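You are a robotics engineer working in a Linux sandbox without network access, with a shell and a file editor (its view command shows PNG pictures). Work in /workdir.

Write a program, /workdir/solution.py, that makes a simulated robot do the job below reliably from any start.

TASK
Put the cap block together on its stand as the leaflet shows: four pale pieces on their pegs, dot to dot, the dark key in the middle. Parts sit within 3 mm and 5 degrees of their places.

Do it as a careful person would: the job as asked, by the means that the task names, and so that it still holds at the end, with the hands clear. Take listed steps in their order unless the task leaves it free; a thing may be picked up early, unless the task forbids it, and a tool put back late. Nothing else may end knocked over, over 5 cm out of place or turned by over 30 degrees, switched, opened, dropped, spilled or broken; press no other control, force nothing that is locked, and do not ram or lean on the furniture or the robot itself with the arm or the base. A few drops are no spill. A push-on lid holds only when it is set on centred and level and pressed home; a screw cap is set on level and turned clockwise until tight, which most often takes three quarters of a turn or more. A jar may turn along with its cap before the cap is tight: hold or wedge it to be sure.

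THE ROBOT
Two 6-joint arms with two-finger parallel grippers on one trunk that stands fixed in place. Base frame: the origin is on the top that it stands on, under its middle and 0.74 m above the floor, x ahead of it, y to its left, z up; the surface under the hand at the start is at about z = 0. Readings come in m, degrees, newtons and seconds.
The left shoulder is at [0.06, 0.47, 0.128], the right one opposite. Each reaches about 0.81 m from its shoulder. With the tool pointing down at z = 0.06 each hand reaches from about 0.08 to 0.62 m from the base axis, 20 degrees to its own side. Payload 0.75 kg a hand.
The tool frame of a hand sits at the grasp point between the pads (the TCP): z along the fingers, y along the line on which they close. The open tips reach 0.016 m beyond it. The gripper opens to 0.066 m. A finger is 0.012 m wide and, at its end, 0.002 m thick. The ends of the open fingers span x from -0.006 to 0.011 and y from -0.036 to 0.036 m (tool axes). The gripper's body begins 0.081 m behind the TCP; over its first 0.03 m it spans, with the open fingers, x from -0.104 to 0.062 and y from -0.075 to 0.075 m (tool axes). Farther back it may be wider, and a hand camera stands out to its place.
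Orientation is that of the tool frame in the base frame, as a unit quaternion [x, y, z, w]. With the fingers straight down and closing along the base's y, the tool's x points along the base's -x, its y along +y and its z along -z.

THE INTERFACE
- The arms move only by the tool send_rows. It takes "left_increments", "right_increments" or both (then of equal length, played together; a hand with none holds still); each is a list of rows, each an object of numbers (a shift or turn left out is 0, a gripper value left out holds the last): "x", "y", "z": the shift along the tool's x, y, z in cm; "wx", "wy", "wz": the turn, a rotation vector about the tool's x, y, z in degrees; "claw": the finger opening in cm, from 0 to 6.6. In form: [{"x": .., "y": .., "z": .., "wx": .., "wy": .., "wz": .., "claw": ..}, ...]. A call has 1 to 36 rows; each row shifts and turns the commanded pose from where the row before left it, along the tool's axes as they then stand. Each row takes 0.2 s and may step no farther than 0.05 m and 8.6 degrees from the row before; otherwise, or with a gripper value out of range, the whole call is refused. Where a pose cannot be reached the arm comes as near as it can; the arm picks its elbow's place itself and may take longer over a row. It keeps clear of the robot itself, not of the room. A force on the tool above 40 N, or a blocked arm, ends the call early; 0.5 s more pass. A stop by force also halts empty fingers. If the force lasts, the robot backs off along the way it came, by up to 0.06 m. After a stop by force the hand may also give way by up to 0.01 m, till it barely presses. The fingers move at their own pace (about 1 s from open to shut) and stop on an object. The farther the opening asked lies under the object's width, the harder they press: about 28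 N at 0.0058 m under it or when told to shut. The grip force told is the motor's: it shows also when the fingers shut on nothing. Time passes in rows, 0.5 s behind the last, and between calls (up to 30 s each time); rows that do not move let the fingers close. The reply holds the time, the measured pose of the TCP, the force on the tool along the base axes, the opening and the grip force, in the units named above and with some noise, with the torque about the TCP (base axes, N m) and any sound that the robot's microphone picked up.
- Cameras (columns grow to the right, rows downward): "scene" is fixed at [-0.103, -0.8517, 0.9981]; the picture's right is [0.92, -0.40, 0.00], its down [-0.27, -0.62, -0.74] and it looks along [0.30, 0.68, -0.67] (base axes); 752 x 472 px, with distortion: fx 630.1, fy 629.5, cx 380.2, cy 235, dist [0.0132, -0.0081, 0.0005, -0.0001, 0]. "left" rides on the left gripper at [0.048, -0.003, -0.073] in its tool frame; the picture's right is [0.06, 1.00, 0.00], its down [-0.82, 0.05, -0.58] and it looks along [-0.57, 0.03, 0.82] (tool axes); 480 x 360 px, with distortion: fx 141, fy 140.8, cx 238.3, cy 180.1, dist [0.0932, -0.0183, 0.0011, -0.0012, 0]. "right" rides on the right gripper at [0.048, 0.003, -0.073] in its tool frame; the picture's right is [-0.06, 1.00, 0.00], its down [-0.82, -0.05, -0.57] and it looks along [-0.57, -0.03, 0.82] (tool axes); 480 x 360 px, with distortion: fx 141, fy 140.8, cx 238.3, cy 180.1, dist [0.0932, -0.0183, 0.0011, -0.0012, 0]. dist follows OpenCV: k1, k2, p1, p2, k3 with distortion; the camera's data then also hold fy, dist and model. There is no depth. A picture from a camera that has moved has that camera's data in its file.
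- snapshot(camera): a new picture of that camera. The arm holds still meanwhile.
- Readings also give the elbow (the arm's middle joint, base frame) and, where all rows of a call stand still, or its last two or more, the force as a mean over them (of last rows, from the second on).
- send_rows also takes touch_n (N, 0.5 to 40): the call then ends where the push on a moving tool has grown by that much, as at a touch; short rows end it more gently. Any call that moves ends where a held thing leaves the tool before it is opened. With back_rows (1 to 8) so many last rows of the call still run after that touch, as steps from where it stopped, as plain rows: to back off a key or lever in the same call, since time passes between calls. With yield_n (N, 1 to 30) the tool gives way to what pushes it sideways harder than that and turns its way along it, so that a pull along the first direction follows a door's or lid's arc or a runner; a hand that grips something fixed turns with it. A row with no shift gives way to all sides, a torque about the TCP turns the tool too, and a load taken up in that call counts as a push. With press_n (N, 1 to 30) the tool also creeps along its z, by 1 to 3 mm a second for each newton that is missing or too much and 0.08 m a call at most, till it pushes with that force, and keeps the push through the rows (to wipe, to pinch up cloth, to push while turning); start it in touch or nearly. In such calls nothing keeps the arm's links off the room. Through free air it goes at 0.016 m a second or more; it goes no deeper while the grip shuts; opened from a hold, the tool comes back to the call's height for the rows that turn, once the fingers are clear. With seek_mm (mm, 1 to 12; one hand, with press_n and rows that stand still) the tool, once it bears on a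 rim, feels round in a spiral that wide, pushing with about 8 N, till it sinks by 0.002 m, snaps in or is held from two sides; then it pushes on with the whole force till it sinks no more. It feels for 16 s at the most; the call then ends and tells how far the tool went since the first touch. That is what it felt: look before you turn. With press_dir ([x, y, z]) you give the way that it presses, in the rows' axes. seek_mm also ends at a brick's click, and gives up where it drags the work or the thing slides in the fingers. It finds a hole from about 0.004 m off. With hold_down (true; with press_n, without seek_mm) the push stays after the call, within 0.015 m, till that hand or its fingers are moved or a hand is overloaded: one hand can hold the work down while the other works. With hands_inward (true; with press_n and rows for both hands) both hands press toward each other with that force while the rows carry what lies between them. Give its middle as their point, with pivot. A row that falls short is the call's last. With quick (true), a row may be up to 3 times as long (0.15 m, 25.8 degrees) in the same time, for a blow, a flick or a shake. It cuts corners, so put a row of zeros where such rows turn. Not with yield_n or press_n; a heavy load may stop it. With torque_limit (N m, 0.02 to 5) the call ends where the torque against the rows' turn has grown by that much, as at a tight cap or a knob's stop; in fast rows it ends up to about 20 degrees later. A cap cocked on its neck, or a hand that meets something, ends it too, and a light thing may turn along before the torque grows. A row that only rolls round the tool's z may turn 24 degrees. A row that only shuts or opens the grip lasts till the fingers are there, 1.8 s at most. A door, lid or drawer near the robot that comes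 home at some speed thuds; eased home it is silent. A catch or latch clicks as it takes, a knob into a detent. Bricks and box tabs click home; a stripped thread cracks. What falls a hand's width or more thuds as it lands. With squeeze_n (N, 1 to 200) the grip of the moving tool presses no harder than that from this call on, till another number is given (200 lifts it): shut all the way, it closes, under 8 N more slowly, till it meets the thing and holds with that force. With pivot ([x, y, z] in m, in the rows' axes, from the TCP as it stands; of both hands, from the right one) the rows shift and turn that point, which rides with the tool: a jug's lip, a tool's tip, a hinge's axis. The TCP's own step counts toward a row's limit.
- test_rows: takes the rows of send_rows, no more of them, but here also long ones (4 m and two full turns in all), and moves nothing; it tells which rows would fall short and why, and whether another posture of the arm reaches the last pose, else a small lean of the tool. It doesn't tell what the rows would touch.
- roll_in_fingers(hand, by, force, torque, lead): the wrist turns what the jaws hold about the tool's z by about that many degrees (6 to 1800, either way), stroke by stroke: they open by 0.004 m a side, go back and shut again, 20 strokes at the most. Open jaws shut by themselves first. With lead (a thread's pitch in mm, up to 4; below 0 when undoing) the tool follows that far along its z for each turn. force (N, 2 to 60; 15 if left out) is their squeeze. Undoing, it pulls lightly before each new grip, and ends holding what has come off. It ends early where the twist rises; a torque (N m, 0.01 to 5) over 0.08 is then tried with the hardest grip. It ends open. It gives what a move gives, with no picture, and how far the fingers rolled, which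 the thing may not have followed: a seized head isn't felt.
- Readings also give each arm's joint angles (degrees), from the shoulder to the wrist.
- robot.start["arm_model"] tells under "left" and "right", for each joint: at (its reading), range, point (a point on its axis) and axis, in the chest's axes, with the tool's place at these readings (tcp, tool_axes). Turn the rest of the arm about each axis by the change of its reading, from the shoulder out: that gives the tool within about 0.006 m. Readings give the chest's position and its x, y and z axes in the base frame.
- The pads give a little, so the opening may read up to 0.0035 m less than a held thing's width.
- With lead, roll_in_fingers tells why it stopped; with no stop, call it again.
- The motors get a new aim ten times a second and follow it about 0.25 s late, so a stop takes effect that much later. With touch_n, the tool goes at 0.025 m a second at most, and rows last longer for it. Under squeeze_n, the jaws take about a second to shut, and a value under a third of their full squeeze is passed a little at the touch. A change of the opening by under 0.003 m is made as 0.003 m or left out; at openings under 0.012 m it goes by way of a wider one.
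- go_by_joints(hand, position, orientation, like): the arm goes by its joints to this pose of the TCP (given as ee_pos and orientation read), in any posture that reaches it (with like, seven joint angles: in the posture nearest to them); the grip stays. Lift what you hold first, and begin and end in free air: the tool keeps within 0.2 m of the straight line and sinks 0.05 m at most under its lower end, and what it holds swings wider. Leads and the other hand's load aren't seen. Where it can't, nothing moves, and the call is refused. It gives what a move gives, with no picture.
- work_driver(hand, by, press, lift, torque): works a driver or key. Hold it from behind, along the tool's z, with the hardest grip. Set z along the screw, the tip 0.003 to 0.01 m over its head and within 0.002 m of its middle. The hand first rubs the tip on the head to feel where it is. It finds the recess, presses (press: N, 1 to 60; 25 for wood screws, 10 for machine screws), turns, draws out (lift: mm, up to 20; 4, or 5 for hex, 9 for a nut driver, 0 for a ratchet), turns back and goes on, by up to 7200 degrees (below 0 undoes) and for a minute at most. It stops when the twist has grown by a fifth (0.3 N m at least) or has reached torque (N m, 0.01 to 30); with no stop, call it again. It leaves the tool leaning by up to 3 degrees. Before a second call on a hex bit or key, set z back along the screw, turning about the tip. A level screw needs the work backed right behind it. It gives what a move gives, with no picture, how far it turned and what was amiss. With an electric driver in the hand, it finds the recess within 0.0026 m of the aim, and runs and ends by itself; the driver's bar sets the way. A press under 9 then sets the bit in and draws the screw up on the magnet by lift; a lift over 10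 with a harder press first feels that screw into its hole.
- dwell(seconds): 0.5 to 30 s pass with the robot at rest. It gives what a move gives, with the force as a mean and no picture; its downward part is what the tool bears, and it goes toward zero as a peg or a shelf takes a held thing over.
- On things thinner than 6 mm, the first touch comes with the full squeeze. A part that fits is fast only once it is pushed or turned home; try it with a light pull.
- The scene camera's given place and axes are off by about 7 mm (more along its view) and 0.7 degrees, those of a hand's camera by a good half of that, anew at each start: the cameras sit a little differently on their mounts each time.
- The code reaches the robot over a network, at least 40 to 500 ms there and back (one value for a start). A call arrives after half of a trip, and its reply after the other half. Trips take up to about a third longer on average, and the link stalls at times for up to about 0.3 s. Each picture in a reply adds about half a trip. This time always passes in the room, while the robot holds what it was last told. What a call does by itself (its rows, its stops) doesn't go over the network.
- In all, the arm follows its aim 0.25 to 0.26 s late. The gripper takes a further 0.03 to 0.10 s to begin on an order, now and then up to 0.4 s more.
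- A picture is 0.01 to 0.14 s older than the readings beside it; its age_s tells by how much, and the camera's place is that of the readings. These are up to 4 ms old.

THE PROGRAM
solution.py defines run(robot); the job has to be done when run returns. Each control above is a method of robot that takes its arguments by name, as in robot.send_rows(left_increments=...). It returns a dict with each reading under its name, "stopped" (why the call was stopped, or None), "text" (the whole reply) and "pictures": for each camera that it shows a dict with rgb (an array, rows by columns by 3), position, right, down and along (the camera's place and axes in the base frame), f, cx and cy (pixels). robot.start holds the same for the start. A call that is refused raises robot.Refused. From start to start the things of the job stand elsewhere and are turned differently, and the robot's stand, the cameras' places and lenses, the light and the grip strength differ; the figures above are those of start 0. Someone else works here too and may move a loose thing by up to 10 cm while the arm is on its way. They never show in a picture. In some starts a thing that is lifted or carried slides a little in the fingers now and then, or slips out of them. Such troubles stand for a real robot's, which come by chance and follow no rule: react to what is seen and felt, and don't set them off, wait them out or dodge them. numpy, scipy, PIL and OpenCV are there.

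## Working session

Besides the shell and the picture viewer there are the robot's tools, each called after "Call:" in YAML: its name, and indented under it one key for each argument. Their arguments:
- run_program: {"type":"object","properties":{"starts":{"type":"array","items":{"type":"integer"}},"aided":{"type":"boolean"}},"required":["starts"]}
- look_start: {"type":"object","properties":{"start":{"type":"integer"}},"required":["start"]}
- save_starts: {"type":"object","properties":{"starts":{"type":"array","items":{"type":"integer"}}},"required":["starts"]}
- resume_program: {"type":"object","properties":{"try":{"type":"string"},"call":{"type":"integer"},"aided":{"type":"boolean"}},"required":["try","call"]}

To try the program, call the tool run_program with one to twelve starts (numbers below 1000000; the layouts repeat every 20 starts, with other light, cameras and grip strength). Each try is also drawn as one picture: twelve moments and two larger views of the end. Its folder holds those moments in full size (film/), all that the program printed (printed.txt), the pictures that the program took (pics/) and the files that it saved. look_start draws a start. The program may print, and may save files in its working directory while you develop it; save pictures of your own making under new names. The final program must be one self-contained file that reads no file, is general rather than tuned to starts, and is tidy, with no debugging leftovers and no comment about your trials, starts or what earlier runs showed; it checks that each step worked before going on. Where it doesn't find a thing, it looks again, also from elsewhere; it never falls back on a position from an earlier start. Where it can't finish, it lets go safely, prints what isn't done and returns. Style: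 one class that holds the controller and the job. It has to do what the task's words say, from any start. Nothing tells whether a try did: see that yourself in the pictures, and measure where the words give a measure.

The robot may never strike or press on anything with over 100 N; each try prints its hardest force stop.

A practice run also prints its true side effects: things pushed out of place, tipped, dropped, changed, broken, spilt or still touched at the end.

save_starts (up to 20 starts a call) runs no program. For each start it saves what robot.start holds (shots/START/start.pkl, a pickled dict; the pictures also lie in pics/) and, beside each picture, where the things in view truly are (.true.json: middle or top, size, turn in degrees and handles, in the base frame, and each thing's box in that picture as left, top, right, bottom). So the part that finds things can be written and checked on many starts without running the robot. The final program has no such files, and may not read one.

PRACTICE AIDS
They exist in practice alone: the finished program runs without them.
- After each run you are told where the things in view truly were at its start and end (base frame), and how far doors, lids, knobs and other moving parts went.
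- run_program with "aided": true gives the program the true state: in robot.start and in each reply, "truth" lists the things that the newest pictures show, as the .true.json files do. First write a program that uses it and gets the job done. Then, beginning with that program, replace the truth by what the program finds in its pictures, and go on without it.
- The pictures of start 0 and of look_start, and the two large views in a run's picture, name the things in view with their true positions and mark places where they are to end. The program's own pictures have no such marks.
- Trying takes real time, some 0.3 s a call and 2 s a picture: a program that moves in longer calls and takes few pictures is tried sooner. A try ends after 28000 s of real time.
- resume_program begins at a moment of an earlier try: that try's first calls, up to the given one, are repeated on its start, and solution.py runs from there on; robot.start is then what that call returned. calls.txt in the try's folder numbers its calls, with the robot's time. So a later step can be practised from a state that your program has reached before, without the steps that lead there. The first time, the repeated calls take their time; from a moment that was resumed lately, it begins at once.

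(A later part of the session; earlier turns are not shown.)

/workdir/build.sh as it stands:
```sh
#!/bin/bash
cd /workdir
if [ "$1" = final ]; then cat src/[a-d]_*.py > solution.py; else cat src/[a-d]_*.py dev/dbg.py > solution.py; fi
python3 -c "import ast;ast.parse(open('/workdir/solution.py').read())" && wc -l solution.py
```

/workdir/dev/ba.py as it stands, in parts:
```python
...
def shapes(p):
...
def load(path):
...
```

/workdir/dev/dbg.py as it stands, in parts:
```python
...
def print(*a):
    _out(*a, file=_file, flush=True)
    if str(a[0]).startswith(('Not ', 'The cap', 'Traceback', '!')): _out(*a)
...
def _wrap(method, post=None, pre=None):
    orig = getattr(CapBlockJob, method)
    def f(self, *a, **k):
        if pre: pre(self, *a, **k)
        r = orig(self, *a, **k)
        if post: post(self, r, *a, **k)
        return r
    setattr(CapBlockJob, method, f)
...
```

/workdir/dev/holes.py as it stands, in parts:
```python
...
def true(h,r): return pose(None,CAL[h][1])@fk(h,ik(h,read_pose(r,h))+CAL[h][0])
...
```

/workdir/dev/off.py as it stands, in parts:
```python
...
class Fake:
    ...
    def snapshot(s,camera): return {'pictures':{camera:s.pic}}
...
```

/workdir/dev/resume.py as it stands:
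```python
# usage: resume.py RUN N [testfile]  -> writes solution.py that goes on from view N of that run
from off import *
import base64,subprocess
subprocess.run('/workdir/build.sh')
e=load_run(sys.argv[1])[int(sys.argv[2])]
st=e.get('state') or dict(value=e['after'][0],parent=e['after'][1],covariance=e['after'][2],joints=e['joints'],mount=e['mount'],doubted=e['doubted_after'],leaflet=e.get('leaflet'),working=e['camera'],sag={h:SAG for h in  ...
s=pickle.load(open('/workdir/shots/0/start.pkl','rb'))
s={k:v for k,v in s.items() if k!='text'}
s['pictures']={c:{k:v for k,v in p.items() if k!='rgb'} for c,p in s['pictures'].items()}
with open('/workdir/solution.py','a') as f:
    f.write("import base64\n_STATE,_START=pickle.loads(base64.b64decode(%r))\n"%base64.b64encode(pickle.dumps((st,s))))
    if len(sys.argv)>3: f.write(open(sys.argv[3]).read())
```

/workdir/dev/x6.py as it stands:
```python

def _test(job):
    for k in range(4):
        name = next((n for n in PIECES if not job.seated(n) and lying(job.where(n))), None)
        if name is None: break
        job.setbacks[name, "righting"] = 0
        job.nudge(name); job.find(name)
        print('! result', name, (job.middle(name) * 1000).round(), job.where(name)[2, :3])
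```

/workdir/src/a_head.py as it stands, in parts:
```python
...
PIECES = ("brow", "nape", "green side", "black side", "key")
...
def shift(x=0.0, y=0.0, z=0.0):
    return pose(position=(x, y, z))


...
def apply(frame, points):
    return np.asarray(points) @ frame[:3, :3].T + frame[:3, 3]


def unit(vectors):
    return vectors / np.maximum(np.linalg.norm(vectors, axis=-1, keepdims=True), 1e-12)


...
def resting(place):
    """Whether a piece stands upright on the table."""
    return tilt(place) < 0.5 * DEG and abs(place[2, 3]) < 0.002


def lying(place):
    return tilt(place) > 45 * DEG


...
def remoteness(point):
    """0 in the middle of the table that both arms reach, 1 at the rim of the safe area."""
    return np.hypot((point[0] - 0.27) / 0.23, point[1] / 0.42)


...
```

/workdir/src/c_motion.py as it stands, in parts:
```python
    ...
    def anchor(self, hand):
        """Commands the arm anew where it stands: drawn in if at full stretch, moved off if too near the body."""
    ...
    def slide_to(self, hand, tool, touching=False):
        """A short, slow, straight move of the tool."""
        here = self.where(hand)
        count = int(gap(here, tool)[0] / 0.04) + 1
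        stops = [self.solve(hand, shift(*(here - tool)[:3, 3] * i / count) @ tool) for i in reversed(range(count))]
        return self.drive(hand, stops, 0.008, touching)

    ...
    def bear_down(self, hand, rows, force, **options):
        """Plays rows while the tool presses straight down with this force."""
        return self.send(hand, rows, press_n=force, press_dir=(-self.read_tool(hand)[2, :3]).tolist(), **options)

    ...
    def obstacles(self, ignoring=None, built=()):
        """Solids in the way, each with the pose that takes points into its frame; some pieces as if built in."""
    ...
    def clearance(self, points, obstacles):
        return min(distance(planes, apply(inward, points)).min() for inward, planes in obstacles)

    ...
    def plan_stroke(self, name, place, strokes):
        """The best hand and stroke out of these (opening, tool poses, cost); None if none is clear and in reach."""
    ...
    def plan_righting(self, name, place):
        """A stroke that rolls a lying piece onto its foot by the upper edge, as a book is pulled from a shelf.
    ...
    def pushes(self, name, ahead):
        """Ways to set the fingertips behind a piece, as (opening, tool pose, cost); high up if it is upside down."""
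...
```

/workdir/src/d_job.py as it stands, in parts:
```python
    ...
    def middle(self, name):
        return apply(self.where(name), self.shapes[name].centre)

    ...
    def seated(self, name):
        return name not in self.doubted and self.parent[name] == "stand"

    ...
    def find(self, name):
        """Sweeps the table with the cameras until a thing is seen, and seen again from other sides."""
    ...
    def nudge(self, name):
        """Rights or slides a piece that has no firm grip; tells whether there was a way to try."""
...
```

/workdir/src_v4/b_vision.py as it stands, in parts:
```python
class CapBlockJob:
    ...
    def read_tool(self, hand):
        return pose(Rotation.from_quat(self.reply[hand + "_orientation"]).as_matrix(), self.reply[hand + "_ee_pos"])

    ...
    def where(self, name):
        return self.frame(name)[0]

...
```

```bash
cd /workdir/dev; export OMP_NUM_THREADS=1; grep -E "roll tip|STOP|PLANPUSH|NUDGE" ../runs/042_start104/dbg.txt | cut -c1-150 | head -60; python3 resume.py 037_start106 283 x6.py
```

```text
NUDGE green side [234.   223.63  20.03] [-0.05 -0.9  -0.42]
PLANPUSH green side ('left', 0.024, array([ 0.04,  0.08, -1.  ]), array([197.31, 160.06,  25.94]), array([217.31, 194.7 ,  25.94]))
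NUDGE green side [251.2  242.98  19.8 ] [-0.05 -0.9  -0.43]
    roll tip [244. 222.  59.] [-1. -1.  8.]
    roll tip [245. 221.  59.] [ 0. -2. 12.]
    roll tip [241. 216.  57.] [-2. -0. 13.]
    roll tip [240. 215.  56.] [-5.  6. 17.]
    roll tip [237. 211.  56.] [-4.  5. 14.]
    roll tip [237. 210.  57.] [-2.  7. 15.]
    roll tip [237. 207.  56.] [-0.  6. 12.]
    roll tip [236. 202.  57.] [ 1.  6. 12.]
    roll tip [232. 194.  58.] [-0.  3. 11.]
    roll tip [227. 188.  57.] [-1.  3. 10.]
    roll tip [223. 183.  56.] [-3.  1. 10.]
    roll tip [219. 178.  54.] [-4.  0.  9.]
    roll tip [216. 173.  52.] [-4. -1.  8.]
    roll tip [216. 173.  44.] [-1.  0.  1.]
    roll tip [216. 170.  31.] [ 0. -0.  2.]
1673 solution.py
```

Call:
resume_program:
  try: "037_start106"
  call: 283
  aided: true

```text
start 106: the program ran to its end; ended at 701 s after 54 calls; force stops 0; side effects: block key was dropped, not set down; block right was dropped, not set down; picture: runs/043_start106/film.png
truly, at the start (base frame, m): brow piece middle [0.132, 0.116, 0.044], turned -76.0 degrees; nape piece middle [0.14, -0.192, 0.043], turned -40.0 degrees; side piece middle [0.313, -0.252, 0.043], turned 32.0 degrees; side piece middle [0.31, 0.003, 0.043], turned -174.0 degrees; block key middle [0.285, 0.168, 0.044], turned -144.0 degrees; cap block leaflet middle [0.522, 0.058, 0.133], turned -96.0 degrees
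truly, at the end (base frame, m): brow piece middle [0.127, -0.03, 0.094], turned -90.0 degrees; nape piece middle [0.243, -0.03, 0.093], turned -90.0 degrees; side piece middle [0.185, 0.023, 0.093], turned -90.0 degrees; side piece middle [0.184, -0.082, 0.093], turned -90.0 degrees; block key middle [0.255, -0.371, 0.044], turned -82.0 degrees
! result key [ 245. -328.   24.] [ 0.01 -1.   -0.02]
! result key [ 253. -379.   44.] [ 0. -0.  1.]
cpu 7
```

```bash
cd /workdir/dev; export OMP_NUM_THREADS=1; grep -E "roll tip|STOP|PLANPUSH|NUDGE|drive . T" ../runs/043_start106/dbg.txt | cut -c1-150 | head -60; cd ..; ./build.sh; cat dev/topple.py >> solution.py
```

```text
NUDGE key [ 245.95 -322.67   23.53] [ 0.01 -1.   -0.01]
  #6 t630 drive r T at [ 251.85 -363.07   65.1 ] miss [-0.12 -0.42  0.58] [0.08 0.12 0.02] F[0. 0. 2.]  
    roll tip [ 252. -358.   49.] [-5. -6. 23.]
    roll tip [ 252. -358.   49.] [0. 1. 7.]
    roll tip [ 252. -359.   49.] [-2.  2. 10.]
    roll tip [ 253. -362.   49.] [-2.  2. 14.]
    roll tip [ 255. -368.   49.] [-1. -1. 13.]
    roll tip [ 255. -374.   49.] [1. 0. 6.]
    roll tip [ 256. -379.   48.] [ 0. -2. 11.]
    roll tip [ 257. -384.   46.] [ 2. -2.  8.]
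    roll tip [ 256. -387.   42.] [ 0. -0.  4.]
    roll tip [ 256. -391.   36.] [-0.  0.  2.]
    roll tip [ 256. -393.   25.] [0. 1. 1.]
NUDGE key [ 245.13 -328.02   24.43] [ 0.01 -1.   -0.02]
  #33 t670 drive r T at [ 250.81 -368.44   65.55] miss [-0.42 -0.46  0.62] [-0.01 -0.09 -0.06] F[ 2. -0.  3.]  
    roll tip [ 251. -363.   50.] [-4. -5. 17.]
    roll tip [ 251. -363.   50.] [ 1. -0.  9.]
    roll tip [ 251. -363.   50.] [-1.  2. 10.]
    roll tip [ 252. -367.   50.] [-3.  1. 14.]
    roll tip [ 253. -372.   50.] [-2. -1. 12.]
    roll tip [ 254. -377.   50.] [-2. -1. 10.]
    roll tip [ 255. -383.   48.] [-2. -2. 10.]
    roll tip [ 256. -388.   46.] [-0. -2.  8.]
    roll tip [ 257. -392.   44.] [-0. -2.  9.]
    roll tip [ 255. -395.   39.] [ 1. -1.  4.]
    roll tip [ 255. -398.   33.] [ 0. -0.  3.]
    roll tip [ 256. -401.   25.] [ 0. -1.  2.]
1673 solution.py
```

Call:
run_program:
  starts: [111,114,115,121,118,103]
  aided: true

```text
start 111: the program ran to its end; ended at 644 s after 254 calls; force stops 0; side effects: none; picture: runs/044_start111/film.png
truly, at the start (base frame, m): brow piece middle [0.197, 0.163, 0.044], turned -33.0 degrees; nape piece middle [0.198, -0.328, 0.043], turned 5.0 degrees; side piece middle [0.463, -0.006, 0.043], turned -175.0 degrees; side piece middle [0.418, 0.289, 0.043], turned 173.0 degrees; block key middle [0.144, -0.037, 0.044], turned 135.0 degrees; cap block leaflet middle [0.627, 0.071, 0.133], turned -89.0 degrees
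truly, at the end (base frame, m): brow piece middle [0.202, 0.161, 0.044], turned -35.0 degrees; nape piece middle [0.31, -0.284, 0.043], turned 55.0 degrees; side piece middle [0.463, -0.006, 0.043], turned -175.0 degrees; side piece middle [0.35, 0.299, 0.043], turned 173.0 degrees; block key middle [0.144, -0.037, 0.044], turned 135.0 degrees; cap block leaflet middle [0.627, 0.071, 0.133], turned -89.0 degrees
! TOPPLED nape [ 0 -1  0] [ 269. -306.   24.] [-0.01  1.   -0.01]
!     slide True [ 274. -283.   24.] [-0.01  1.   -0.01]
!     right True [ 233. -302.   43.] [-0.  0.  1.]
! TOPPLED nape [ 0 -1  0] [ 295. -273.   43.] [-0.  0.  1.]
! TOPPLED brow [ 0 -1  0] [236. 137.  24.] [-0.01  1.   -0.01]
!     right True [200. 160.  43.] [0. 0. 1.]
! TOPPLED brow [0 1 0] [151. 193.  25.] [-0.01 -1.    0.04]
!     right True [187. 168.  43.] [0. 0. 1.]
! TOPPLED black side [ 0 -1  0] [333. 307.  43.] [-0. -0.  1.]
cpu 111

start 114: the program ran to its end; ended at 1063 s after 468 calls; force stops 0; side effects: none; picture: runs/044_start114/film.png
truly, at the start (base frame, m): brow piece middle [0.239, 0.152, 0.044], turned -103.0 degrees; nape piece middle [0.191, -0.172, 0.043], turned -43.0 degrees; side piece middle [0.385, -0.096, 0.043], turned 120.0 degrees; side piece middle [0.34, 0.393, 0.043], turned 171.0 degrees; block key middle [0.415, 0.201, 0.044], turned 104.0 degrees
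truly, at the end (base frame, m): brow piece middle [0.268, 0.203, 0.044], turned -88.0 degrees; nape piece middle [0.257, -0.215, 0.043], turned -15.0 degrees; side piece middle [0.419, -0.153, 0.043], turned 121.0 degrees; side piece middle [0.261, 0.405, 0.043], turned 171.0 degrees; block key middle [0.395, 0.307, 0.025], turned -70.0 degrees
! TOPPLED nape [ 0 -1  0] [ 243. -207.   43.] [-0.  0.  1.]
! TOPPLED brow [0 1 0] [256. 211.  25.] [-0.01 -1.   -0.  ]
!     right True [246. 169.  43.] [-0.  0.  1.]
! TOPPLED black side [ 0 -1  0] [263. 405.  43.] [ 0. -0.  1.]
! TOPPLED green side [0 1 0] [ 422. -150.   43.] [0. 0. 1.]
! TOPPLED brow [0 1 0] [268. 248.  25.] [-0.02 -1.    0.01]
!     right True [270. 203.  43.] [-0.  0.  1.]
! TOPPLED key [ 0 -1  0] [399. 275.  24.] [ 0.   -1.    0.04]
!     right True [399. 281.  24.] [ 0.01 -1.    0.01]
!     right True [398. 287.  24.] [ 0.   -1.    0.01]
!     right True [400. 285.  24.] [ 0.   -1.    0.02]
!     right True [397. 306.  24.] [-0.   -1.    0.01]
!     right True [397. 304.  24.] [-0.   -1.    0.01]
!     right True [398. 308.  24.] [ 0.   -1.    0.01]
! TOPPLED nape [ 0 -1  0] [ 305. -224.   25.] [-0.01  1.    0.01]
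!     right True [ 300. -225.   25.] [-0.01  1.    0.01]
!     right True [ 262. -214.   43.] [-0.  0.  1.]
cpu 141

start 115: the program ran to its end; ended at 1198 s after 524 calls; force stops 0; side effects: none; picture: runs/044_start115/film.png
truly, at the start (base frame, m): brow piece middle [0.274, 0.037, 0.044], turned -51.0 degrees; nape piece middle [0.201, -0.363, 0.043], turned -36.0 degrees; side piece middle [0.264, -0.227, 0.043], turned 106.0 degrees; side piece middle [0.503, 0.314, 0.043], turned -119.0 degrees; block key middle [0.45, 0.094, 0.044], turned -25.0 degrees; cap block leaflet middle [0.671, -0.084, 0.133], turned -95.0 degrees
truly, at the end (base frame, m): brow piece middle [0.248, 0.145, 0.044], turned -53.0 degrees; nape piece middle [0.216, -0.372, 0.043], turned -35.0 degrees; side piece middle [0.264, -0.227, 0.043], turned 106.0 degrees; side piece middle [0.466, 0.246, 0.043], turned -118.0 degrees; block key middle [0.342, 0.103, 0.025], turned -47.0 degrees; cap block leaflet middle [0.671, -0.084, 0.133], turned -95.0 degrees
! TOPPLED brow [0 1 0] [294.  99.  43.] [ 0. -0.  1.]
! TOPPLED nape [ 0 -1  0] [ 251. -388.   24.] [-0.01  1.   -0.  ]
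!     right True [ 257. -394.   25.] [-0.01  1.   -0.  ]
!     right True [ 217. -360.   43.] [-0. -0.  1.]
! TOPPLED brow [0 1 0] [253. 154.  43.] [-0.  0.  1.]
! TOPPLED black side [ 0 -1  0] [471. 257.  43.] [-0.  0.  1.]
! TOPPLED key [0 1 0] [424. 118.  44.] [ 0. -0.  1.]
! TOPPLED nape [0 1 0] [ 173. -326.   25.] [-0.01 -1.    0.  ]
!     right True [ 176. -330.   25.] [ 0. -1. -0.]
!     right True [ 222. -361.   43.] [-0. -0.  1.]
! TOPPLED key [0 1 0] [371. 141.  24.] [ 0.03 -1.   -0.01]
!     right True [366. 135.  24.] [-0.01 -1.   -0.01]
!     right True [360. 125.  24.] [-0.07 -1.   -0.01]
!     right True [356. 116.  24.] [ 0.   -1.   -0.01]
!     right True [350. 115.  24.] [-0.01 -1.   -0.01]
!     right True [353. 114.  23.] [-0.01 -1.   -0.02]
!     right True [347. 112.  23.] [-0.03 -1.   -0.02]
cpu 226

start 121: the program ran to its end; ended at 748 s after 288 calls; force stops 0; side effects: none; picture: runs/044_start121/film.png
truly, at the start (base frame, m): brow piece middle [0.398, 0.182, 0.044], turned -51.0 degrees; nape piece middle [0.293, -0.318, 0.043], turned -18.0 degrees; side piece middle [0.426, -0.201, 0.043], turned 163.0 degrees; side piece middle [0.286, 0.403, 0.043], turned -150.0 degrees; block key middle [0.539, -0.002, 0.044], turned 10.0 degrees; cap block leaflet middle [0.692, 0.081, 0.133], turned -91.0 degrees
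truly, at the end (base frame, m): brow piece middle [0.413, 0.162, 0.044], turned -47.0 degrees; nape piece middle [0.28, -0.362, 0.043], turned 3.0 degrees; side piece middle [0.499, -0.223, 0.043], turned 163.0 degrees; side piece middle [0.309, 0.412, 0.043], turned -153.0 degrees; block key middle [0.539, -0.002, 0.044], turned 10.0 degrees; cap block leaflet middle [0.692, 0.081, 0.133], turned -91.0 degrees
! TOPPLED brow [ 0 -1  0] [432. 146.  24.] [-0.    1.   -0.01]
!     right True [399. 182.  43.] [-0.  0.  1.]
! TOPPLED nape [ 0 -1  0] [ 348. -339.   24.] [-0.  1.  0.]
!     right True [ 298. -348.   43.] [-0.  0.  1.]
! TOPPLED nape [0 1 0] [ 234. -357.   24.] [-0.   -1.    0.01]
!     right True [ 281. -353.   43.] [-0.  0.  1.]
! TOPPLED black side [0 1 0] [303. 421.  43.] [ 0. -0.  1.]
! TOPPLED green side [0 1 0] [ 498. -213.   43.] [ 0. -0.  1.]
! TOPPLED brow [ 0 -1  0] [442. 138.  24.] [ 0.    1.   -0.01]
!     right True [409. 172.  44.] [-0.  0.  1.]
cpu 145

start 118: the program ran to its end; ended at 712 s after 343 calls; force stops 0; side effects: none; picture: runs/044_start118/film.png
truly, at the start (base frame, m): brow piece middle [0.112, 0.155, 0.044], turned -95.0 degrees; nape piece middle [0.29, -0.322, 0.043], turned -22.0 degrees; side piece middle [0.285, -0.222, 0.043], turned 82.0 degrees; side piece middle [0.337, 0.29, 0.043], turned -79.0 degrees; block key middle [0.402, 0.071, 0.044], turned 39.0 degrees; cap block leaflet middle [0.569, -0.021, 0.133], turned -93.0 degrees
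truly, at the end (base frame, m): brow piece middle [0.157, 0.174, 0.044], turned -56.0 degrees; nape piece middle [0.286, -0.378, 0.043], turned -17.0 degrees; side piece middle [0.285, -0.222, 0.043], turned 82.0 degrees; side piece middle [0.354, 0.213, 0.043], turned -78.0 degrees; block key middle [0.437, 0.144, 0.025], turned -173.0 degrees; cap block leaflet middle [0.574, -0.023, 0.133], turned -94.0 degrees
! TOPPLED brow [0 1 0] [144. 111.  43.] [-0.  0.  1.]
! TOPPLED nape [ 0 -1  0] [ 313. -345.   43.] [-0.  0.  1.]
! TOPPLED key [ 0 -1  0] [413. 118.  25.] [ 0.01 -1.   -0.01]
!     right True [423. 118.  25.] [ 0.02 -1.   -0.  ]
!     right True [419. 133.  25.] [ 0.01 -1.    0.01]
!     right True [425. 136.  25.] [ 0.02 -1.    0.  ]
!     right True [420. 147.  25.] [ 0.01 -1.    0.01]
!     right True [428. 148.  25.] [ 0.01 -1.    0.01]
!     right True [429. 153.  25.] [ 0.01 -1.    0.02]
! TOPPLED nape [0 1 0] [ 238. -356.   25.] [ 0.01 -1.    0.02]
!     right True [ 283. -370.   43.] [-0.  0.  1.]
! TOPPLED brow [0 1 0] [149. 179.  43.] [0. 0. 1.]
! TOPPLED black side [ 0 -1  0] [345. 220.  43.] [-0.  0.  1.]
cpu 107

start 103: the program ran to its end; ended at 568 s after 228 calls; force stops 0; side effects: none; picture: runs/044_start103/film.png
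truly, at the start (base frame, m): brow piece middle [0.275, 0.205, 0.044], turned -105.0 degrees; nape piece middle [0.319, -0.18, 0.043], turned -20.0 degrees; side piece middle [0.458, -0.086, 0.043], turned -7.0 degrees; side piece middle [0.413, 0.277, 0.043], turned 176.0 degrees; block key middle [0.426, 0.114, 0.044], turned -99.0 degrees; cap block leaflet middle [0.672, 0.122, 0.133], turned -93.0 degrees
truly, at the end (base frame, m): brow piece middle [0.315, 0.283, 0.044], turned -61.0 degrees; nape piece middle [0.276, -0.174, 0.043], turned -54.0 degrees; side piece middle [0.458, -0.086, 0.043], turned -7.0 degrees; side piece middle [0.436, 0.274, 0.043], turned 175.0 degrees; block key middle [0.426, 0.114, 0.044], turned -99.0 degrees; cap block leaflet middle [0.672, 0.122, 0.133], turned -93.0 degrees
! TOPPLED nape [ 0 -1  0] [ 368. -204.   25.] [-0.01  1.    0.01]
!     right True [ 326. -192.   43.] [-0.  0.  1.]
! TOPPLED brow [0 1 0] [292. 287.  25.] [-0.02 -1.   -0.  ]
!     right True [296. 242.  43.] [0. 0. 1.]
! TOPPLED brow [0 1 0] [308. 280.  43.] [-0.  0.  1.]
! TOPPLED nape [0 1 0] [ 267. -175.   43.] [-0. -0.  1.]
! TOPPLED black side [0 1 0] [482. 264.  27.] [-0.   -1.    0.02]
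!     right True [429. 272.  43.] [ 0. -0.  1.]
cpu 119
```

```bash
cd /workdir/dev; export OMP_NUM_THREADS=1; for r in 044_start114 044_start115 044_start118; do echo $r; grep -n -E "see|^NUDGE key|roll tip" ../runs/$r/dbg.txt | cut -c1-90 | awk '/NUDGE key/{print prev; print; k=1} /roll tip/{if(k) print} /see/{prev=$0}' | sed -E 's/ +/ /g' | sed -n 3,48p; done; python3 -c "
import json,glob
print(json.load(open(sorted(glob.glob('/workdir/shots/0/**/*scene.true.json',recursive=True))[0])))" | cut -c1-1500
```

```text
044_start114
391: #230 see left {'st': '42/46', 'br': '50/52', 'gr': '5/8', 'bl': '36/36', 'ke': '77/78
394:NUDGE key [399.34 275.18 24.01] [ 0. -1. 0.04]
405: roll tip [408. 239. 49.] [-1. -1. 15.]
406: roll tip [408. 239. 49.] [-2. -1. 12.]
407: roll tip [408. 239. 49.] [-4. 4. 8.]
408: roll tip [410. 233. 49.] [-4. 3. 13.]
409: roll tip [411. 228. 49.] [-4. 2. 10.]
410: roll tip [413. 222. 47.] [-3. -0. 11.]
411: roll tip [414. 217. 46.] [-2. -1. 11.]
412: roll tip [415. 212. 42.] [-1. 1. 3.]
413: roll tip [415. 213. 27.] [-1. 1. 2.]
426: #256 see left {'st': '40/42', 'br': '45/47', 'gr': '2/5', 'bl': '39/40', 'ke': '77/78
429:NUDGE key [398.74 280.85 24.07] [ 0.01 -1. 0.01]
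438: roll tip [407. 249. 49.] [-1. 0. 11.]
439: roll tip [407. 249. 49.] [-2. -1. 13.]
440: roll tip [407. 248. 49.] [-5. 4. 9.]
441: roll tip [409. 243. 50.] [-5. 4. 13.]
442: roll tip [410. 238. 50.] [-4. 3. 10.]
443: roll tip [411. 232. 50.] [-4. 2. 10.]
444: roll tip [412. 227. 49.] [-2. 1. 9.]
445: roll tip [414. 221. 47.] [-1. 0. 10.]
446: roll tip [414. 218. 40.] [-1. 1. 3.]
447: roll tip [413. 218. 28.] [-1. 2. 0.]
460: #282 see left {'st': '98/111', 'br': '23/23', 'na': '7/13', 'gr': '50/53', 'bl': '35/
463:NUDGE key [397.8 286.93 23.74] [ 0. -1. 0.01]
471: roll tip [405. 259. 49.] [-0. -0. 13.]
472: roll tip [405. 259. 49.] [-0. -1. 11.]
473: roll tip [405. 259. 49.] [-4. 4. 9.]
474: roll tip [407. 257. 49.] [-6. 6. 12.]
475: roll tip [408. 251. 50.] [-5. 4. 12.]
476: roll tip [410. 245. 51.] [-4. 2. 13.]
477: roll tip [411. 240. 50.] [-3. 3. 11.]
478: roll tip [412. 234. 49.] [-2. 1. 10.]
479: roll tip [413. 228. 47.] [-1. -0. 11.]
480: roll tip [413. 224. 40.] [-1. 1. 1.]
481: roll tip [414. 224. 26.] [1. 0. 2.]
494: #308 see left {'st': '37/39', 'br': '40/42', 'gr': '2/5', 'bl': '40/41', 'ke': '76/78
497:NUDGE key [400.33 285.43 24.34] [ 0. -1. 0.02]
506: roll tip [408. 247. 49.] [ 0. -1. 18.]
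507: roll tip [408. 247. 49.] [-2. 1. 10.]
508: roll tip [408. 248. 49.] [-4. 4. 12.]
509: roll tip [409. 242. 49.] [-4. 2. 12.]
510: roll tip [410. 236. 49.] [-4. 2. 11.]
511: roll tip [411. 232. 48.] [-3. 1. 11.]
512: roll tip [412. 226. 46.] [-2. 1. 10.]
513: roll tip [412. 221. 43.] [-2. 1. 3.]
044_start115
521: roll tip [ 195. -342. 48.] [-4. -6. 23.]
522: roll tip [ 195. -342. 48.] [ 2. -1. 7.]
523: roll tip [ 195. -342. 48.] [-4. 1. 9.]
524: roll tip [ 196. -343. 48.] [-9. 0. 17.]
525: roll tip [ 202. -346. 50.] [-5. 1. 13.]
526: roll tip [ 206. -350. 50.] [-4. -0. 14.]
527: roll tip [ 210. -355. 48.] [-2. 1. 1.]
528: roll tip [ 214. -358. 44.] [-1. 0. 2.]
529: roll tip [ 219. -360. 38.] [ 0. -0. 2.]
571: roll tip [ 206. -350. 48.] [-3. -4. 22.]
572: roll tip [ 205. -350. 48.] [ 1. -2. 12.]
573: roll tip [ 206. -350. 48.] [-5. 0. 11.]
574: roll tip [ 210. -353. 48.] [-4. -2. 15.]
575: roll tip [ 213. -355. 48.] [-3. -0. 10.]
576: roll tip [ 217. -358. 48.] [-0. 0. 11.]
577: roll tip [ 222. -361. 46.] [-0. -1. 10.]
578: roll tip [ 226. -364. 45.] [-0. -2. 10.]
579: roll tip [ 230. -367. 42.] [ 1. -2. 9.]
580: roll tip [ 231. -369. 38.] [ 0. -0. 4.]
581: roll tip [ 236. -371. 31.] [2. 0. 2.]
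605: #352 see right {'st': '38/41', 'na': '75/80', 'gr': '81/82', 'bl': '19/19', 'ke': '30
607:NUDGE key [423.33 118.28 43.51] [-0. -0. 1.]
633: #371 see left {'st': '51/60', 'br': '74/74', 'na': '25/25', 'gr': '42/43', 'ke': '65/
636:NUDGE key [370.64 140.86 23.54] [ 0.03 -1. -0.01]
645: roll tip [405. 126. 51.] [ 3. -1. 12.]
646: roll tip [405. 126. 51.] [-0. 0. 12.]
647: roll tip [407. 125. 51.] [-5. 4. 9.]
648: roll tip [412. 123. 51.] [-4. 4. 11.]
649: roll tip [417. 121. 51.] [-3. 3. 10.]
650: roll tip [422. 119. 50.] [-2. 2. 10.]
651: roll tip [427. 117. 48.] [-2. 2. 10.]
652: roll tip [431. 118. 38.] [-2. 2. 0.]
653: roll tip [429. 119. 22.] [-6. 4. 1.]
666: #396 see left {'st': '52/59', 'br': '79/80', 'na': '27/27', 'gr': '41/43', 'ke': '61/
669:NUDGE key [365.82 135.45 24.02] [-0.01 -1. -0.01]
679: roll tip [398. 126. 51.] [ 2. -0. 12.]
680: roll tip [398. 126. 51.] [ 2. -0. 12.]
681: roll tip [399. 125. 51.] [-7. 4. 7.]
682: roll tip [406. 124. 52.] [-5. 3. 11.]
683: roll tip [411. 122. 51.] [-4. 3. 11.]
684: roll tip [416. 121. 51.] [-3. 2. 12.]
685: roll tip [421. 120. 50.] [-2. 2. 9.]
686: roll tip [427. 119. 48.] [-1. 1. 9.]
687: roll tip [427. 122. 33.] [-5. 4. -0.]
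701: #421 see left {'st': '46/56', 'br': '113/113', 'na': '32/32', 'gr': '32/34', 'ke': '5
704:NUDGE key [360.44 124.77 23.93] [-0.07 -1. -0.01]
044_start118
184: #102 see left {'st': '69/73', 'na': '30/30', 'gr': '65/71', 'ke': '59/81'} ['gr', 'ke
187:NUDGE key [412.54 118.49 24.67] [ 0.01 -1. -0.01]
195: roll tip [383. 98. 49.] [-1. 1. 12.]
196: roll tip [383. 98. 49.] [-1. 1. 12.]
197: roll tip [383. 98. 49.] [ 1. -1. 11.]
198: roll tip [383. 98. 49.] [ 2. -1. 9.]
199: roll tip [381. 96. 49.] [ 1. 1. 13.]
200: roll tip [368. 87. 48.] [ 0. -1. 7.]
201: roll tip [360. 82. 44.] [-2. -2. 7.]
202: roll tip [359. 82. 36.] [-0. -2. 3.]
217: #125 see left {'st': '65/69', 'na': '31/31', 'gr': '67/73', 'ke': '65/81'} ['gr', 'ke
220:NUDGE key [422.64 118.36 24.78] [ 0.02 -1. -0. ]
230: roll tip [397. 99. 50.] [-1. 2. 9.]
231: roll tip [397. 99. 49.] [-2. 1. 12.]
232: roll tip [397. 99. 50.] [ 1. -1. 11.]
233: roll tip [397. 99. 50.] [ 2. -1. 10.]
234: roll tip [397. 99. 50.] [ 4. 0. 11.]
235: roll tip [397. 98. 49.] [ 4. 0. 12.]
236: roll tip [393. 96. 50.] [ 1. 1. 14.]
237: roll tip [375. 83. 47.] [ 0. -2. 5.]
238: roll tip [368. 81. 39.] [-0. -2. 3.]
239: roll tip [367. 81. 30.] [ 1. -1. 2.]
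254: #151 see left {'st': '68/71', 'na': '28/28', 'gr': '65/68', 'ke': '64/80'} ['gr', 'ke
257:NUDGE key [419.46 132.63 24.73] [ 0.01 -1. 0.01]
266: roll tip [396. 119. 50.] [-2. 0. 14.]
267: roll tip [396. 119. 50.] [-2. 0. 13.]
268: roll tip [396. 119. 50.] [-1. 2. 9.]
269: roll tip [396. 119. 50.] [ 3. -2. 12.]
270: roll tip [396. 119. 50.] [ 5. -2. 11.]
271: roll tip [395. 118. 50.] [ 6. -3. 12.]
272: roll tip [393. 117. 51.] [ 4. -0. 13.]
273: roll tip [381. 108. 51.] [-0. 1. 9.]
274: roll tip [366. 99. 47.] [-0. -2. 7.]
275: roll tip [362. 99. 39.] [-2. -2. 4.]
289: #177 see left {'st': '67/71', 'na': '24/25', 'gr': '64/68', 'ke': '74/80'} ['gr', 'ke
292:NUDGE key [424.73 135.56 25.05] [ 0.02 -1. 0. ]
301: roll tip [392. 121. 50.] [-1. -1. 12.]
302: roll tip [392. 121. 50.] [-1. -0. 12.]
303: roll tip [392. 121. 50.] [ 4. -3. 11.]
304: roll tip [391. 121. 50.] [ 4. -4. 10.]
305: roll tip [387. 119. 50.] [ 2. -0. 13.]
306: roll tip [383. 117. 50.] [-0. 2. 13.]
307: roll tip [375. 113. 48.] [-0. -0. 6.]
308: roll tip [366. 109. 41.] [ 0. -2. 4.]
309: roll tip [364. 110. 33.] [ 0. -2. 3.]
323: #201 see left {'st': '69/73', 'na': '24/24', 'gr': '58/63', 'ke': '72/80'} ['gr', 'ke
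{'time_s': 0.0, 'things': [{'name': 'brow piece', 'centre': [0.185, 0.204, 0.044], 'size': [0.049, 0.079, 0.087], 'yaw': -63.0, 'tilt': 0, 'foot_top_z': [0.0, 0.087], 'box': [292, 200, 330, 251]}, {'name': 'nape piece', 'centre': [0.223, -0.235, 0.043], 'size': [0.049, 0.078, 0.086], 'yaw': -3.0, 'tilt': 0, 'foot_top_z': [0.0, 0.086], 'box': [392, 347, 426, 398]}, {'name': 'side piece', 'centre': [0.442, 0.098, 0.043], 'size': [0.054, 0.183, 0.087], 'yaw': 10.0, 'tilt': 0, 'foot_top_z': [0.0, 0.087], 'box': [411, 198, 464, 257]}, {'name': 'side piece', 'centre': [0.379, 0.379, 0.043], 'size': [0.054, 0.183, 0.087], 'yaw': -37.0, 'tilt': 0, 'foot_top_z': [0.0, 0.087], 'box': [340, 142, 371, 198]}, {'name': 'block key', 'centre': [0.496, 0.238, 0.044], 'size': [0.049, 0.052, 0.088], 'yaw': 10.0, 'tilt': 0, 'foot_top_z': [0.0, 0.088], 'box': [414, 164, 440, 203]}, {'name': 'cap block leaflet', 'centre': [0.65, -0.102, 0.133], 'size': [0.42, 0.193, 0.265], 'yaw': -90.0, 'tilt': 0, 'foot_top_z': [0.0, 0.265], 'box': [469, 117, 676, 353]}]}
```

```bash
cd /workdir/dev; export OMP_NUM_THREADS=1; cat > x7.py <<'EOF'

def _peek(self, r, hand, rows, force, **k):
    if 'hold_down' in k:
        t = self.robot.snapshot(camera=hand).get('truth', []); self._n += 1
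        print('!   tip', (apply(self.where(hand), (0, 0, .016)) * 1000).round(), np.array(self.reply[hand + '_wrist_force']).round(), [(x['centre'], x['tilt'], x['yaw']) for x in t if 'key' in x['name']])
_wrap('bear_down', _peek)
def _test(job):
    for k in range(2):
        name = next((n for n in PIECES if not job.seated(n) and lying(job.where(n))), None)
        if name is None: break
        job.setbacks[name, "righting"] = k
        p = job.plan_righting(name, job.where(name)); print('! tool', (job.where(name) @ p.tools[0])[:3, :3].T.round(2).tolist(), job.where(name)[:3, 2], (job.middle(name) * 1000).round())
        job.nudge(name); job.find(name)
        print('! result', name, (job.middle(name) * 1000).round(), job.where(name)[2, :3])
EOF
python3 resume.py 044_start114 230 x7.py
```

```text
1673 solution.py
```

Call:
resume_program:
  try: "044_start114"
  call: 230
  aided: true

```text
start 114: the program ran to its end; ended at 679 s after 69 calls; force stops 0; side effects: none; picture: runs/045_start114/film.png
truly, at the start (base frame, m): brow piece middle [0.239, 0.152, 0.044], turned -103.0 degrees; nape piece middle [0.191, -0.172, 0.043], turned -43.0 degrees; side piece middle [0.385, -0.096, 0.043], turned 120.0 degrees; side piece middle [0.34, 0.393, 0.043], turned 171.0 degrees; block key middle [0.415, 0.201, 0.044], turned 104.0 degrees
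truly, at the end (base frame, m): brow piece middle [0.268, 0.203, 0.044], turned -88.0 degrees; nape piece middle [0.239, -0.209, 0.043], turned -13.0 degrees; side piece middle [0.419, -0.153, 0.043], turned 121.0 degrees; side piece middle [0.261, 0.405, 0.043], turned 171.0 degrees; block key middle [0.39, 0.304, 0.025], turned -76.0 degrees; cap block leaflet middle [0.668, 0.114, 0.133], turned -100.0 degrees
! tool [[-0.97, -0.24, -0.0], [-0.23, 0.94, 0.26], [-0.06, 0.25, -0.97]] [-0.24  0.97  0.04] [399. 275.  24.]
!   tip [409. 236.  49.] [-1. -2. 17.] [([0.398, 0.273, 0.026], 88, 104.0)]
!   tip [409. 238.  49.] [-2.  1.  8.] [([0.398, 0.274, 0.025], 89, 103.0)]
!   tip [409. 237.  49.] [-5.  4. 12.] [([0.398, 0.273, 0.026], 89, 104.0)]
!   tip [410. 232.  49.] [-4.  4. 11.] [([0.399, 0.271, 0.029], 83, 103.0)]
!   tip [412. 228.  48.] [-4.  2. 10.] [([0.4, 0.267, 0.033], 77, 103.0)]
!   tip [413. 222.  47.] [-4.  0. 10.] [([0.401, 0.263, 0.038], 70, 103.0)]
!   tip [414. 217.  46.] [-1. -1. 10.] [([0.402, 0.259, 0.041], 63, 103.0)]
!   tip [414. 213.  38.] [-1. -0.  2.] [([0.402, 0.255, 0.047], 45, 103.0)]
!   tip [415. 212.  25.] [-1.  0.  2.] [([0.392, 0.296, 0.025], 90, 104.0)]
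! result key [394. 296.  24.] [ 0.01 -1.    0.  ]
! tool [[-0.97, -0.24, 0.0], [-0.23, 0.94, 0.26], [-0.06, 0.25, -0.97]] [-0.24  0.97  0.  ] [394. 296.  24.]
!   tip [402. 264.  49.] [-2.  0. 12.] [([0.392, 0.295, 0.025], 90, 128.0)]
!   tip [402. 264.  49.] [ 0. -1. 12.] [([0.392, 0.295, 0.025], 90, 97.0)]
!   tip [402. 264.  49.] [-5.  4.  9.] [([0.392, 0.295, 0.025], 90, 137.0)]
!   tip [403. 259.  49.] [-6.  4. 12.] [([0.393, 0.293, 0.028], 85, 105.0)]
!   tip [405. 253.  49.] [-5.  4. 13.] [([0.394, 0.289, 0.033], 78, 104.0)]
!   tip [406. 249.  50.] [-4.  2. 10.] [([0.395, 0.286, 0.036], 73, 104.0)]
!   tip [408. 243.  48.] [-3.  0. 10.] [([0.396, 0.282, 0.04], 66, 104.0)]
!   tip [409. 237.  47.] [-1. -0. 10.] [([0.397, 0.277, 0.043], 58, 104.0)]
!   tip [409. 233.  40.] [-0. -0.  3.] [([0.398, 0.275, 0.047], 44, 103.0)]
!   tip [410. 233.  26.] [-1.  0.  2.] [([0.398, 0.274, 0.049], 29, 104.0)]
! result key [392. 305.  24.] [ 0.   -1.    0.01]
cpu 8
```

```bash
cd /workdir/dev; export OMP_NUM_THREADS=1; cat > x8.py <<'EOF'

def _topple(job, name, rng):
    shape, place = job.shapes[name], job.where(name)
    dirs = sorted([(0, 1, 0), (0, -1, 0)], key=lambda d: remoteness(job.middle(name) + 0.07 * place[:3, :3] @ d) - 8 * min(0.05, job.clearance(apply(place, shape.skin) + 0.07 * place[:3, :3] @ d, job.obstacles(name))))
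    for d in dirs:
        ahead = place[:3, :3] @ d; skin = apply(place, shape.skin)
        if min(job.clearance(skin + ahead * s, job.obstacles(name)) for s in (0.03, 0.06, 0.09)) < 0.005: continue
        strokes = []
        for o, tool, c in job.pushes(name, ahead):
            tool = shift(z=0.06) @ tool; strokes.append((o, [shift(*ahead * s) @ tool for s in np.arange(0, 0.08, 0.015)], c))
        plan = job.plan_stroke(name, place, strokes)
        if plan:
            job.plan_slide = lambda n: plan; job.nudge(name); del job.plan_slide
            job.find(name); return True
    return False

def _test(job):
    name = 'key'; rng = np.random.default_rng(0)
    for inset, force, back, floor in VARIANTS:
        for _ in range(3):
            if resting(job.where(name)): _topple(job, name, rng)
        def roll_up(hand, tools):
            job.slide_to(hand, tools[0], touching=True)
            ahead = unit((tools[-1] - tools[0])[:3, 3] * (1, 1, 0)); tr = []; s0 = apply(tools[0], (0, 0, .016)); skid = False
            for start, end in zip(tools[:1] * 2 + tools, tools[:1] + tools):
                move = (end - start)[:3, 3]
                if skid: move = -back * ahead
                step = 50 * move @ job.read_tool(hand)[:3, :3]
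                if not job.bear_down(hand, [dict(zip("xyz", step.tolist()))] * 2, force, hold_down=True): return
                tip = apply(job.where(hand), (0, 0, .016)); tr.append((round((tip - s0) @ ahead * 1000), round(tip[2] * 1000)))
                skid = back is not None and tip[2] < s0[2] - 0.005
                if tip[2] < floor: break
            job.anchor(hand); print('!   ', tr[3:])
        job.roll_up = roll_up
        job.setbacks[name, "righting"] = inset
        if not job.plan_righting(name, job.where(name)): print('! no plan'); job.nudge(name); job.find(name); continue
        job.nudge(name); job.find(name)
        print('! result', inset, force, back, floor, (job.middle(name) * 1000).round(), job.where(name)[2, :3])
VARIANTS = [(2, 10, None, 0.018), (2, 10, 0.004, 0.018), (1, 10, 0.004, 0.018), (2, 4, None, 0.018), (1, 4, 0.002, 0.018), (2, 10, 0.008, 0.018), (0, 10, 0.008, 0.018), (2, 4, -0.002, 0.018)]
EOF
python3 resume.py 044_start114 230 x8.py
```

```text
1673 solution.py
```

Call:
resume_program:
  try: "044_start114"
  call: 230
  aided: true

```text
start 114: the program ran to its end; ended at 974 s after 230 calls; force stops 0; side effects: none; picture: runs/046_start114/film.png
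truly, at the start (base frame, m): brow piece middle [0.239, 0.152, 0.044], turned -103.0 degrees; nape piece middle [0.191, -0.172, 0.043], turned -43.0 degrees; side piece middle [0.385, -0.096, 0.043], turned 120.0 degrees; side piece middle [0.34, 0.393, 0.043], turned 171.0 degrees; block key middle [0.415, 0.201, 0.044], turned 104.0 degrees
truly, at the end (base frame, m): brow piece middle [0.268, 0.203, 0.044], turned -88.0 degrees; nape piece middle [0.239, -0.209, 0.043], turned -13.0 degrees; side piece middle [0.419, -0.153, 0.043], turned 121.0 degrees; side piece middle [0.261, 0.405, 0.043], turned 171.0 degrees; block key middle [0.392, 0.326, 0.025], turned -82.0 degrees; cap block leaflet middle [0.668, 0.114, 0.133], turned -100.0 degrees
!    [(4, 49), (9, 50), (15, 50), (21, 50), (27, 49), (32, 47), (34, 38), (35, 26), (37, 11)]
! result 2 10 None 0.018 [397. 297.  24.] [ 0.   -1.    0.01]
!    [(2, 49), (8, 50), (13, 50), (20, 50), (25, 49), (31, 48), (36, 45), (35, 33), (35, 23), (30, 11)]
! result 2 10 0.004 0.018 [395. 305.  24.] [-0.   -1.    0.01]
!    [(4, 49), (9, 50), (14, 50), (20, 49), (26, 48), (31, 45), (31, 36), (30, 26), (26, 12)]
! result 1 10 0.004 0.018 [396. 304.  24.] [ 0.   -1.    0.01]
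!    [(2, 49), (6, 50), (12, 50), (17, 50), (21, 49), (27, 49), (32, 47), (36, 45), (39, 40), (40, 31), (43, 23), (46, 15)]
! result 2 4 None 0.018 [397. 301.  24.] [-0.   -1.    0.01]
!    [(3, 50), (7, 50), (13, 50), (19, 49), (23, 49), (28, 47), (33, 45), (35, 40), (36, 38), (34, 32), (32, 27), (30, 22), (27, 16)]
! result 1 4 0.002 0.018 [398. 295.  24.] [ 0.   -1.    0.02]
!    [(2, 49), (8, 50), (14, 50), (20, 50), (26, 49), (32, 47), (36, 40), (27, 26), (19, 14)]
! result 2 10 0.008 0.018 [398. 304.  24.] [ 0.   -1.    0.01]
!    [(6, 49), (12, 48), (17, 47), (23, 46), (28, 43), (26, 32), (21, 21), (14, 10)]
! result 0 10 0.008 0.018 [396. 323.  24.] [ 0. -1.  0.]
!    [(2, 49), (6, 50), (11, 50), (17, 50), (21, 50), (27, 48), (32, 47), (37, 45), (39, 40), (40, 35), (42, 29), (43, 24), (44, 18), (46, 13)]
! result 2 4 -0.002 0.018 [394. 327.  24.] [ 0.   -1.    0.01]
cpu 31
```

```bash
cd /workdir; python3 - <<'EOF'
import glob
from PIL import Image
fs=sorted(glob.glob('/workdir/runs/045_start114/pics/*left.png'))
print([f[-12:-9] for f in fs[-40:]])
sel=fs[-8:-3]+fs[-23:-22]
sel=fs[-9:-3]
W=Image.new('RGB',(3*560,2*480))
for i,f in enumerate(sel):
    W.paste(Image.open(f).crop((100,60,380,300)).resize((560,480),Image.LANCZOS),((i%3)*560,(i//3)*480))
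W.save('/workdir/v/m.png')
EOF
```

```text
['273', '277', '278', '283', '285', '287', '289', '291', '293', '295', '297', '299', '304', '307', '309', '311', '312', '317', '319', '321', '323', '325', '327', '329', '331', '333', '336', '341', '343', '345']
```

View /workdir/v/m.png

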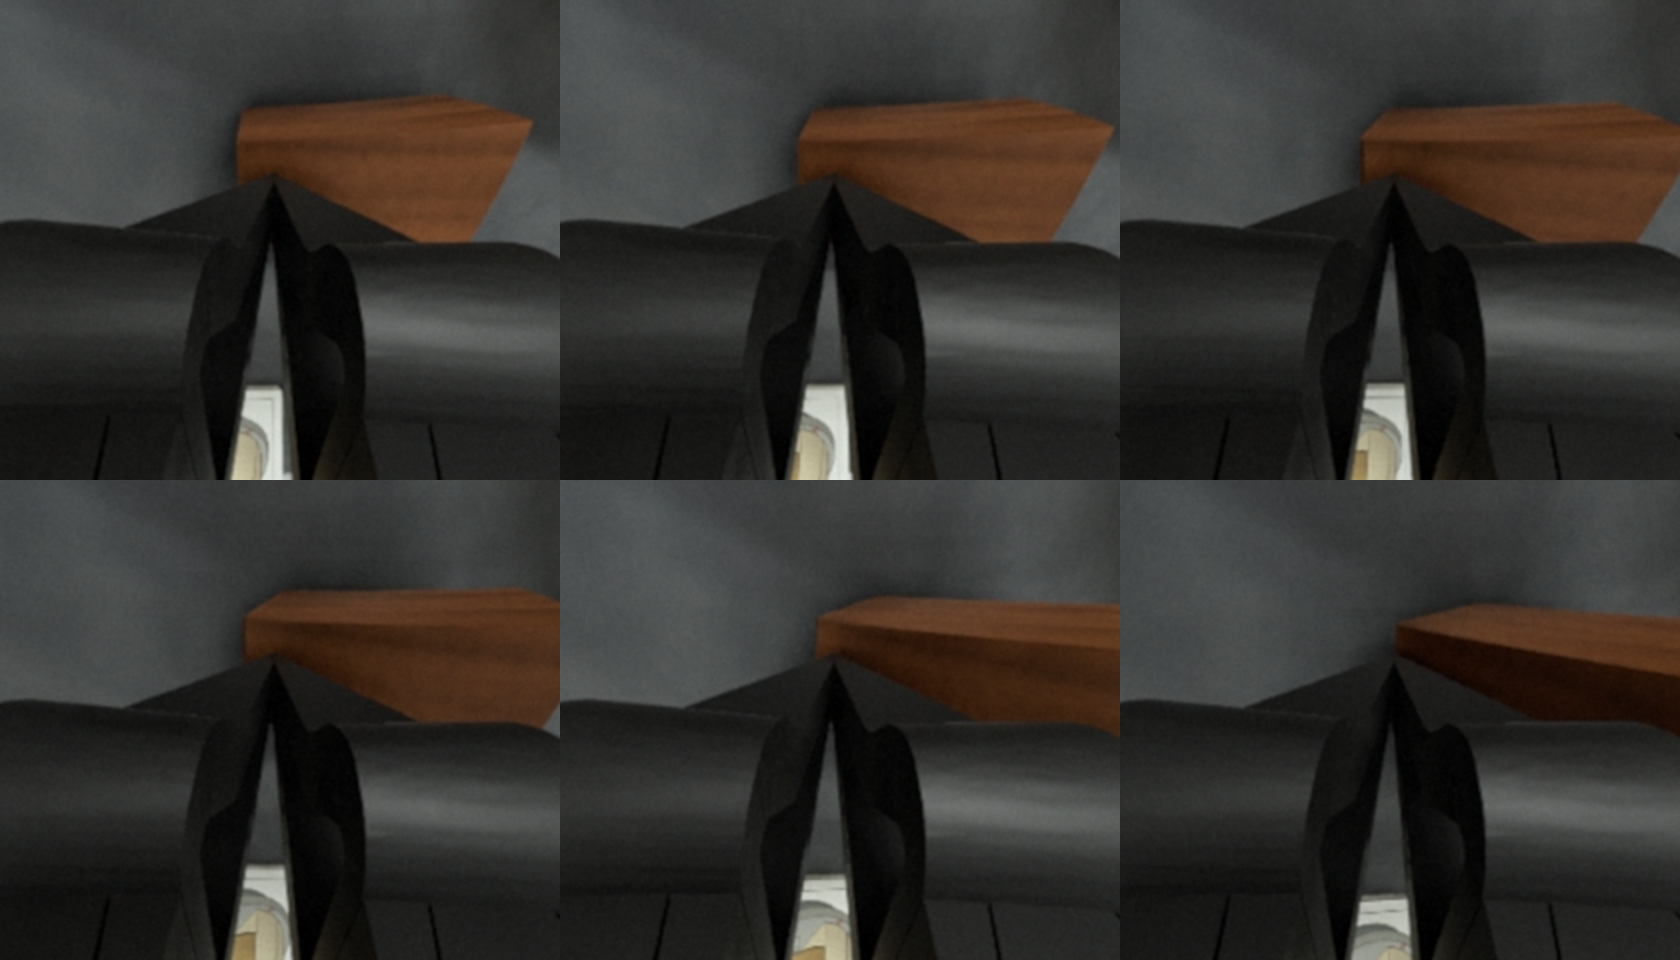

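```bash
cd /workdir/dev; export OMP_NUM_THREADS=1; python3 - <<'EOF'
s=open('x8.py').read()
s=s.replace("for inset, force, back, floor in VARIANTS:", "plan_righting = job.plan_righting\n    for inset, force, back, floor, lean, roll in VARIANTS:")
s=s.replace("        job.roll_up = roll_up\n", """        job.roll_up = roll_up
        def planned(n, p):
            global leaning
            keep = leaning; leaning = lambda a, f, s, r: keep(a, lean, s, r + roll)
            try: return plan_righting(n, p)
            finally: leaning = keep
        job.plan_righting = planned
""")
s=s.replace("print('! no plan'); job.nudge(name); job.find(name); continue","print('! no plan', lean, roll); continue")
s=s.replace("print('! result', inset,","print('! result', lean, roll, inset,")
s=s[:s.index('VARIANTS = ')]+"VARIANTS = [(1, 10, None, 0.02, 35, 0), (1, 10, None, 0.02, 25, 0), (0, 10, None, 0.02, 35, 0), (1, 10, None, 0.02, 45, 0), (1, 10, None, 0.02, 25, 90), (1, 10, None, 0.02, 35, 90), (0, 10, None, 0.02, 25, 0), (2, 10, None, 0.02, 35, 0)]\n"
open('x9.py','w').write(s)
EOF
python3 resume.py 044_start114 230 x9.py
```

```text
1673 solution.py
```

Call:
resume_program:
  try: "044_start114"
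  call: 230
  aided: true

```text
start 114: the program ran to its end; ended at 831 s after 133 calls; force stops 0; side effects: none; picture: runs/047_start114/film.png
truly, at the start (base frame, m): brow piece middle [0.239, 0.152, 0.044], turned -103.0 degrees; nape piece middle [0.191, -0.172, 0.043], turned -43.0 degrees; side piece middle [0.385, -0.096, 0.043], turned 120.0 degrees; side piece middle [0.34, 0.393, 0.043], turned 171.0 degrees; block key middle [0.415, 0.201, 0.044], turned 104.0 degrees
truly, at the end (base frame, m): brow piece middle [0.268, 0.203, 0.044], turned -88.0 degrees; nape piece middle [0.239, -0.209, 0.043], turned -13.0 degrees; side piece middle [0.419, -0.153, 0.043], turned 121.0 degrees; side piece middle [0.261, 0.405, 0.043], turned 171.0 degrees; block key middle [0.4, 0.287, 0.025], turned -85.0 degrees; cap block leaflet middle [0.668, 0.114, 0.133], turned -100.0 degrees
! no plan 35 0
!    [(8, 49), (13, 48), (19, 48), (24, 46), (30, 43), (29, 33), (30, 20)]
! result 25 0 1 10 None 0.02 [402. 273.  24.] [ 0.01 -1.    0.02]
! no plan 35 0
! no plan 45 0
!    [(5, 49), (12, 49), (17, 49), (21, 48), (25, 46), (32, 45), (36, 43), (36, 31), (37, 18)]
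! result 25 90 1 10 None 0.02 [401. 289.  24.] [ 0.   -1.    0.01]
!    [(8, 54), (13, 53), (19, 51), (24, 48), (26, 39), (25, 24), (28, 10)]
! result 35 90 1 10 None 0.02 [401. 291.  24.] [ 0. -1.  0.]
!    [(4, 49), (10, 49), (17, 48), (22, 46), (26, 44), (26, 34), (27, 20), (29, 6)]
! result 25 0 0 10 None 0.02 [399. 292.  24.] [-0.   -1.    0.01]
!    [(2, 49), (7, 50), (13, 50), (19, 50), (26, 48), (31, 47), (35, 37), (35, 23), (38, 10)]
! result 35 0 2 10 None 0.02 [402. 288.  24.] [ 0.   -1.    0.02]
cpu 21
```

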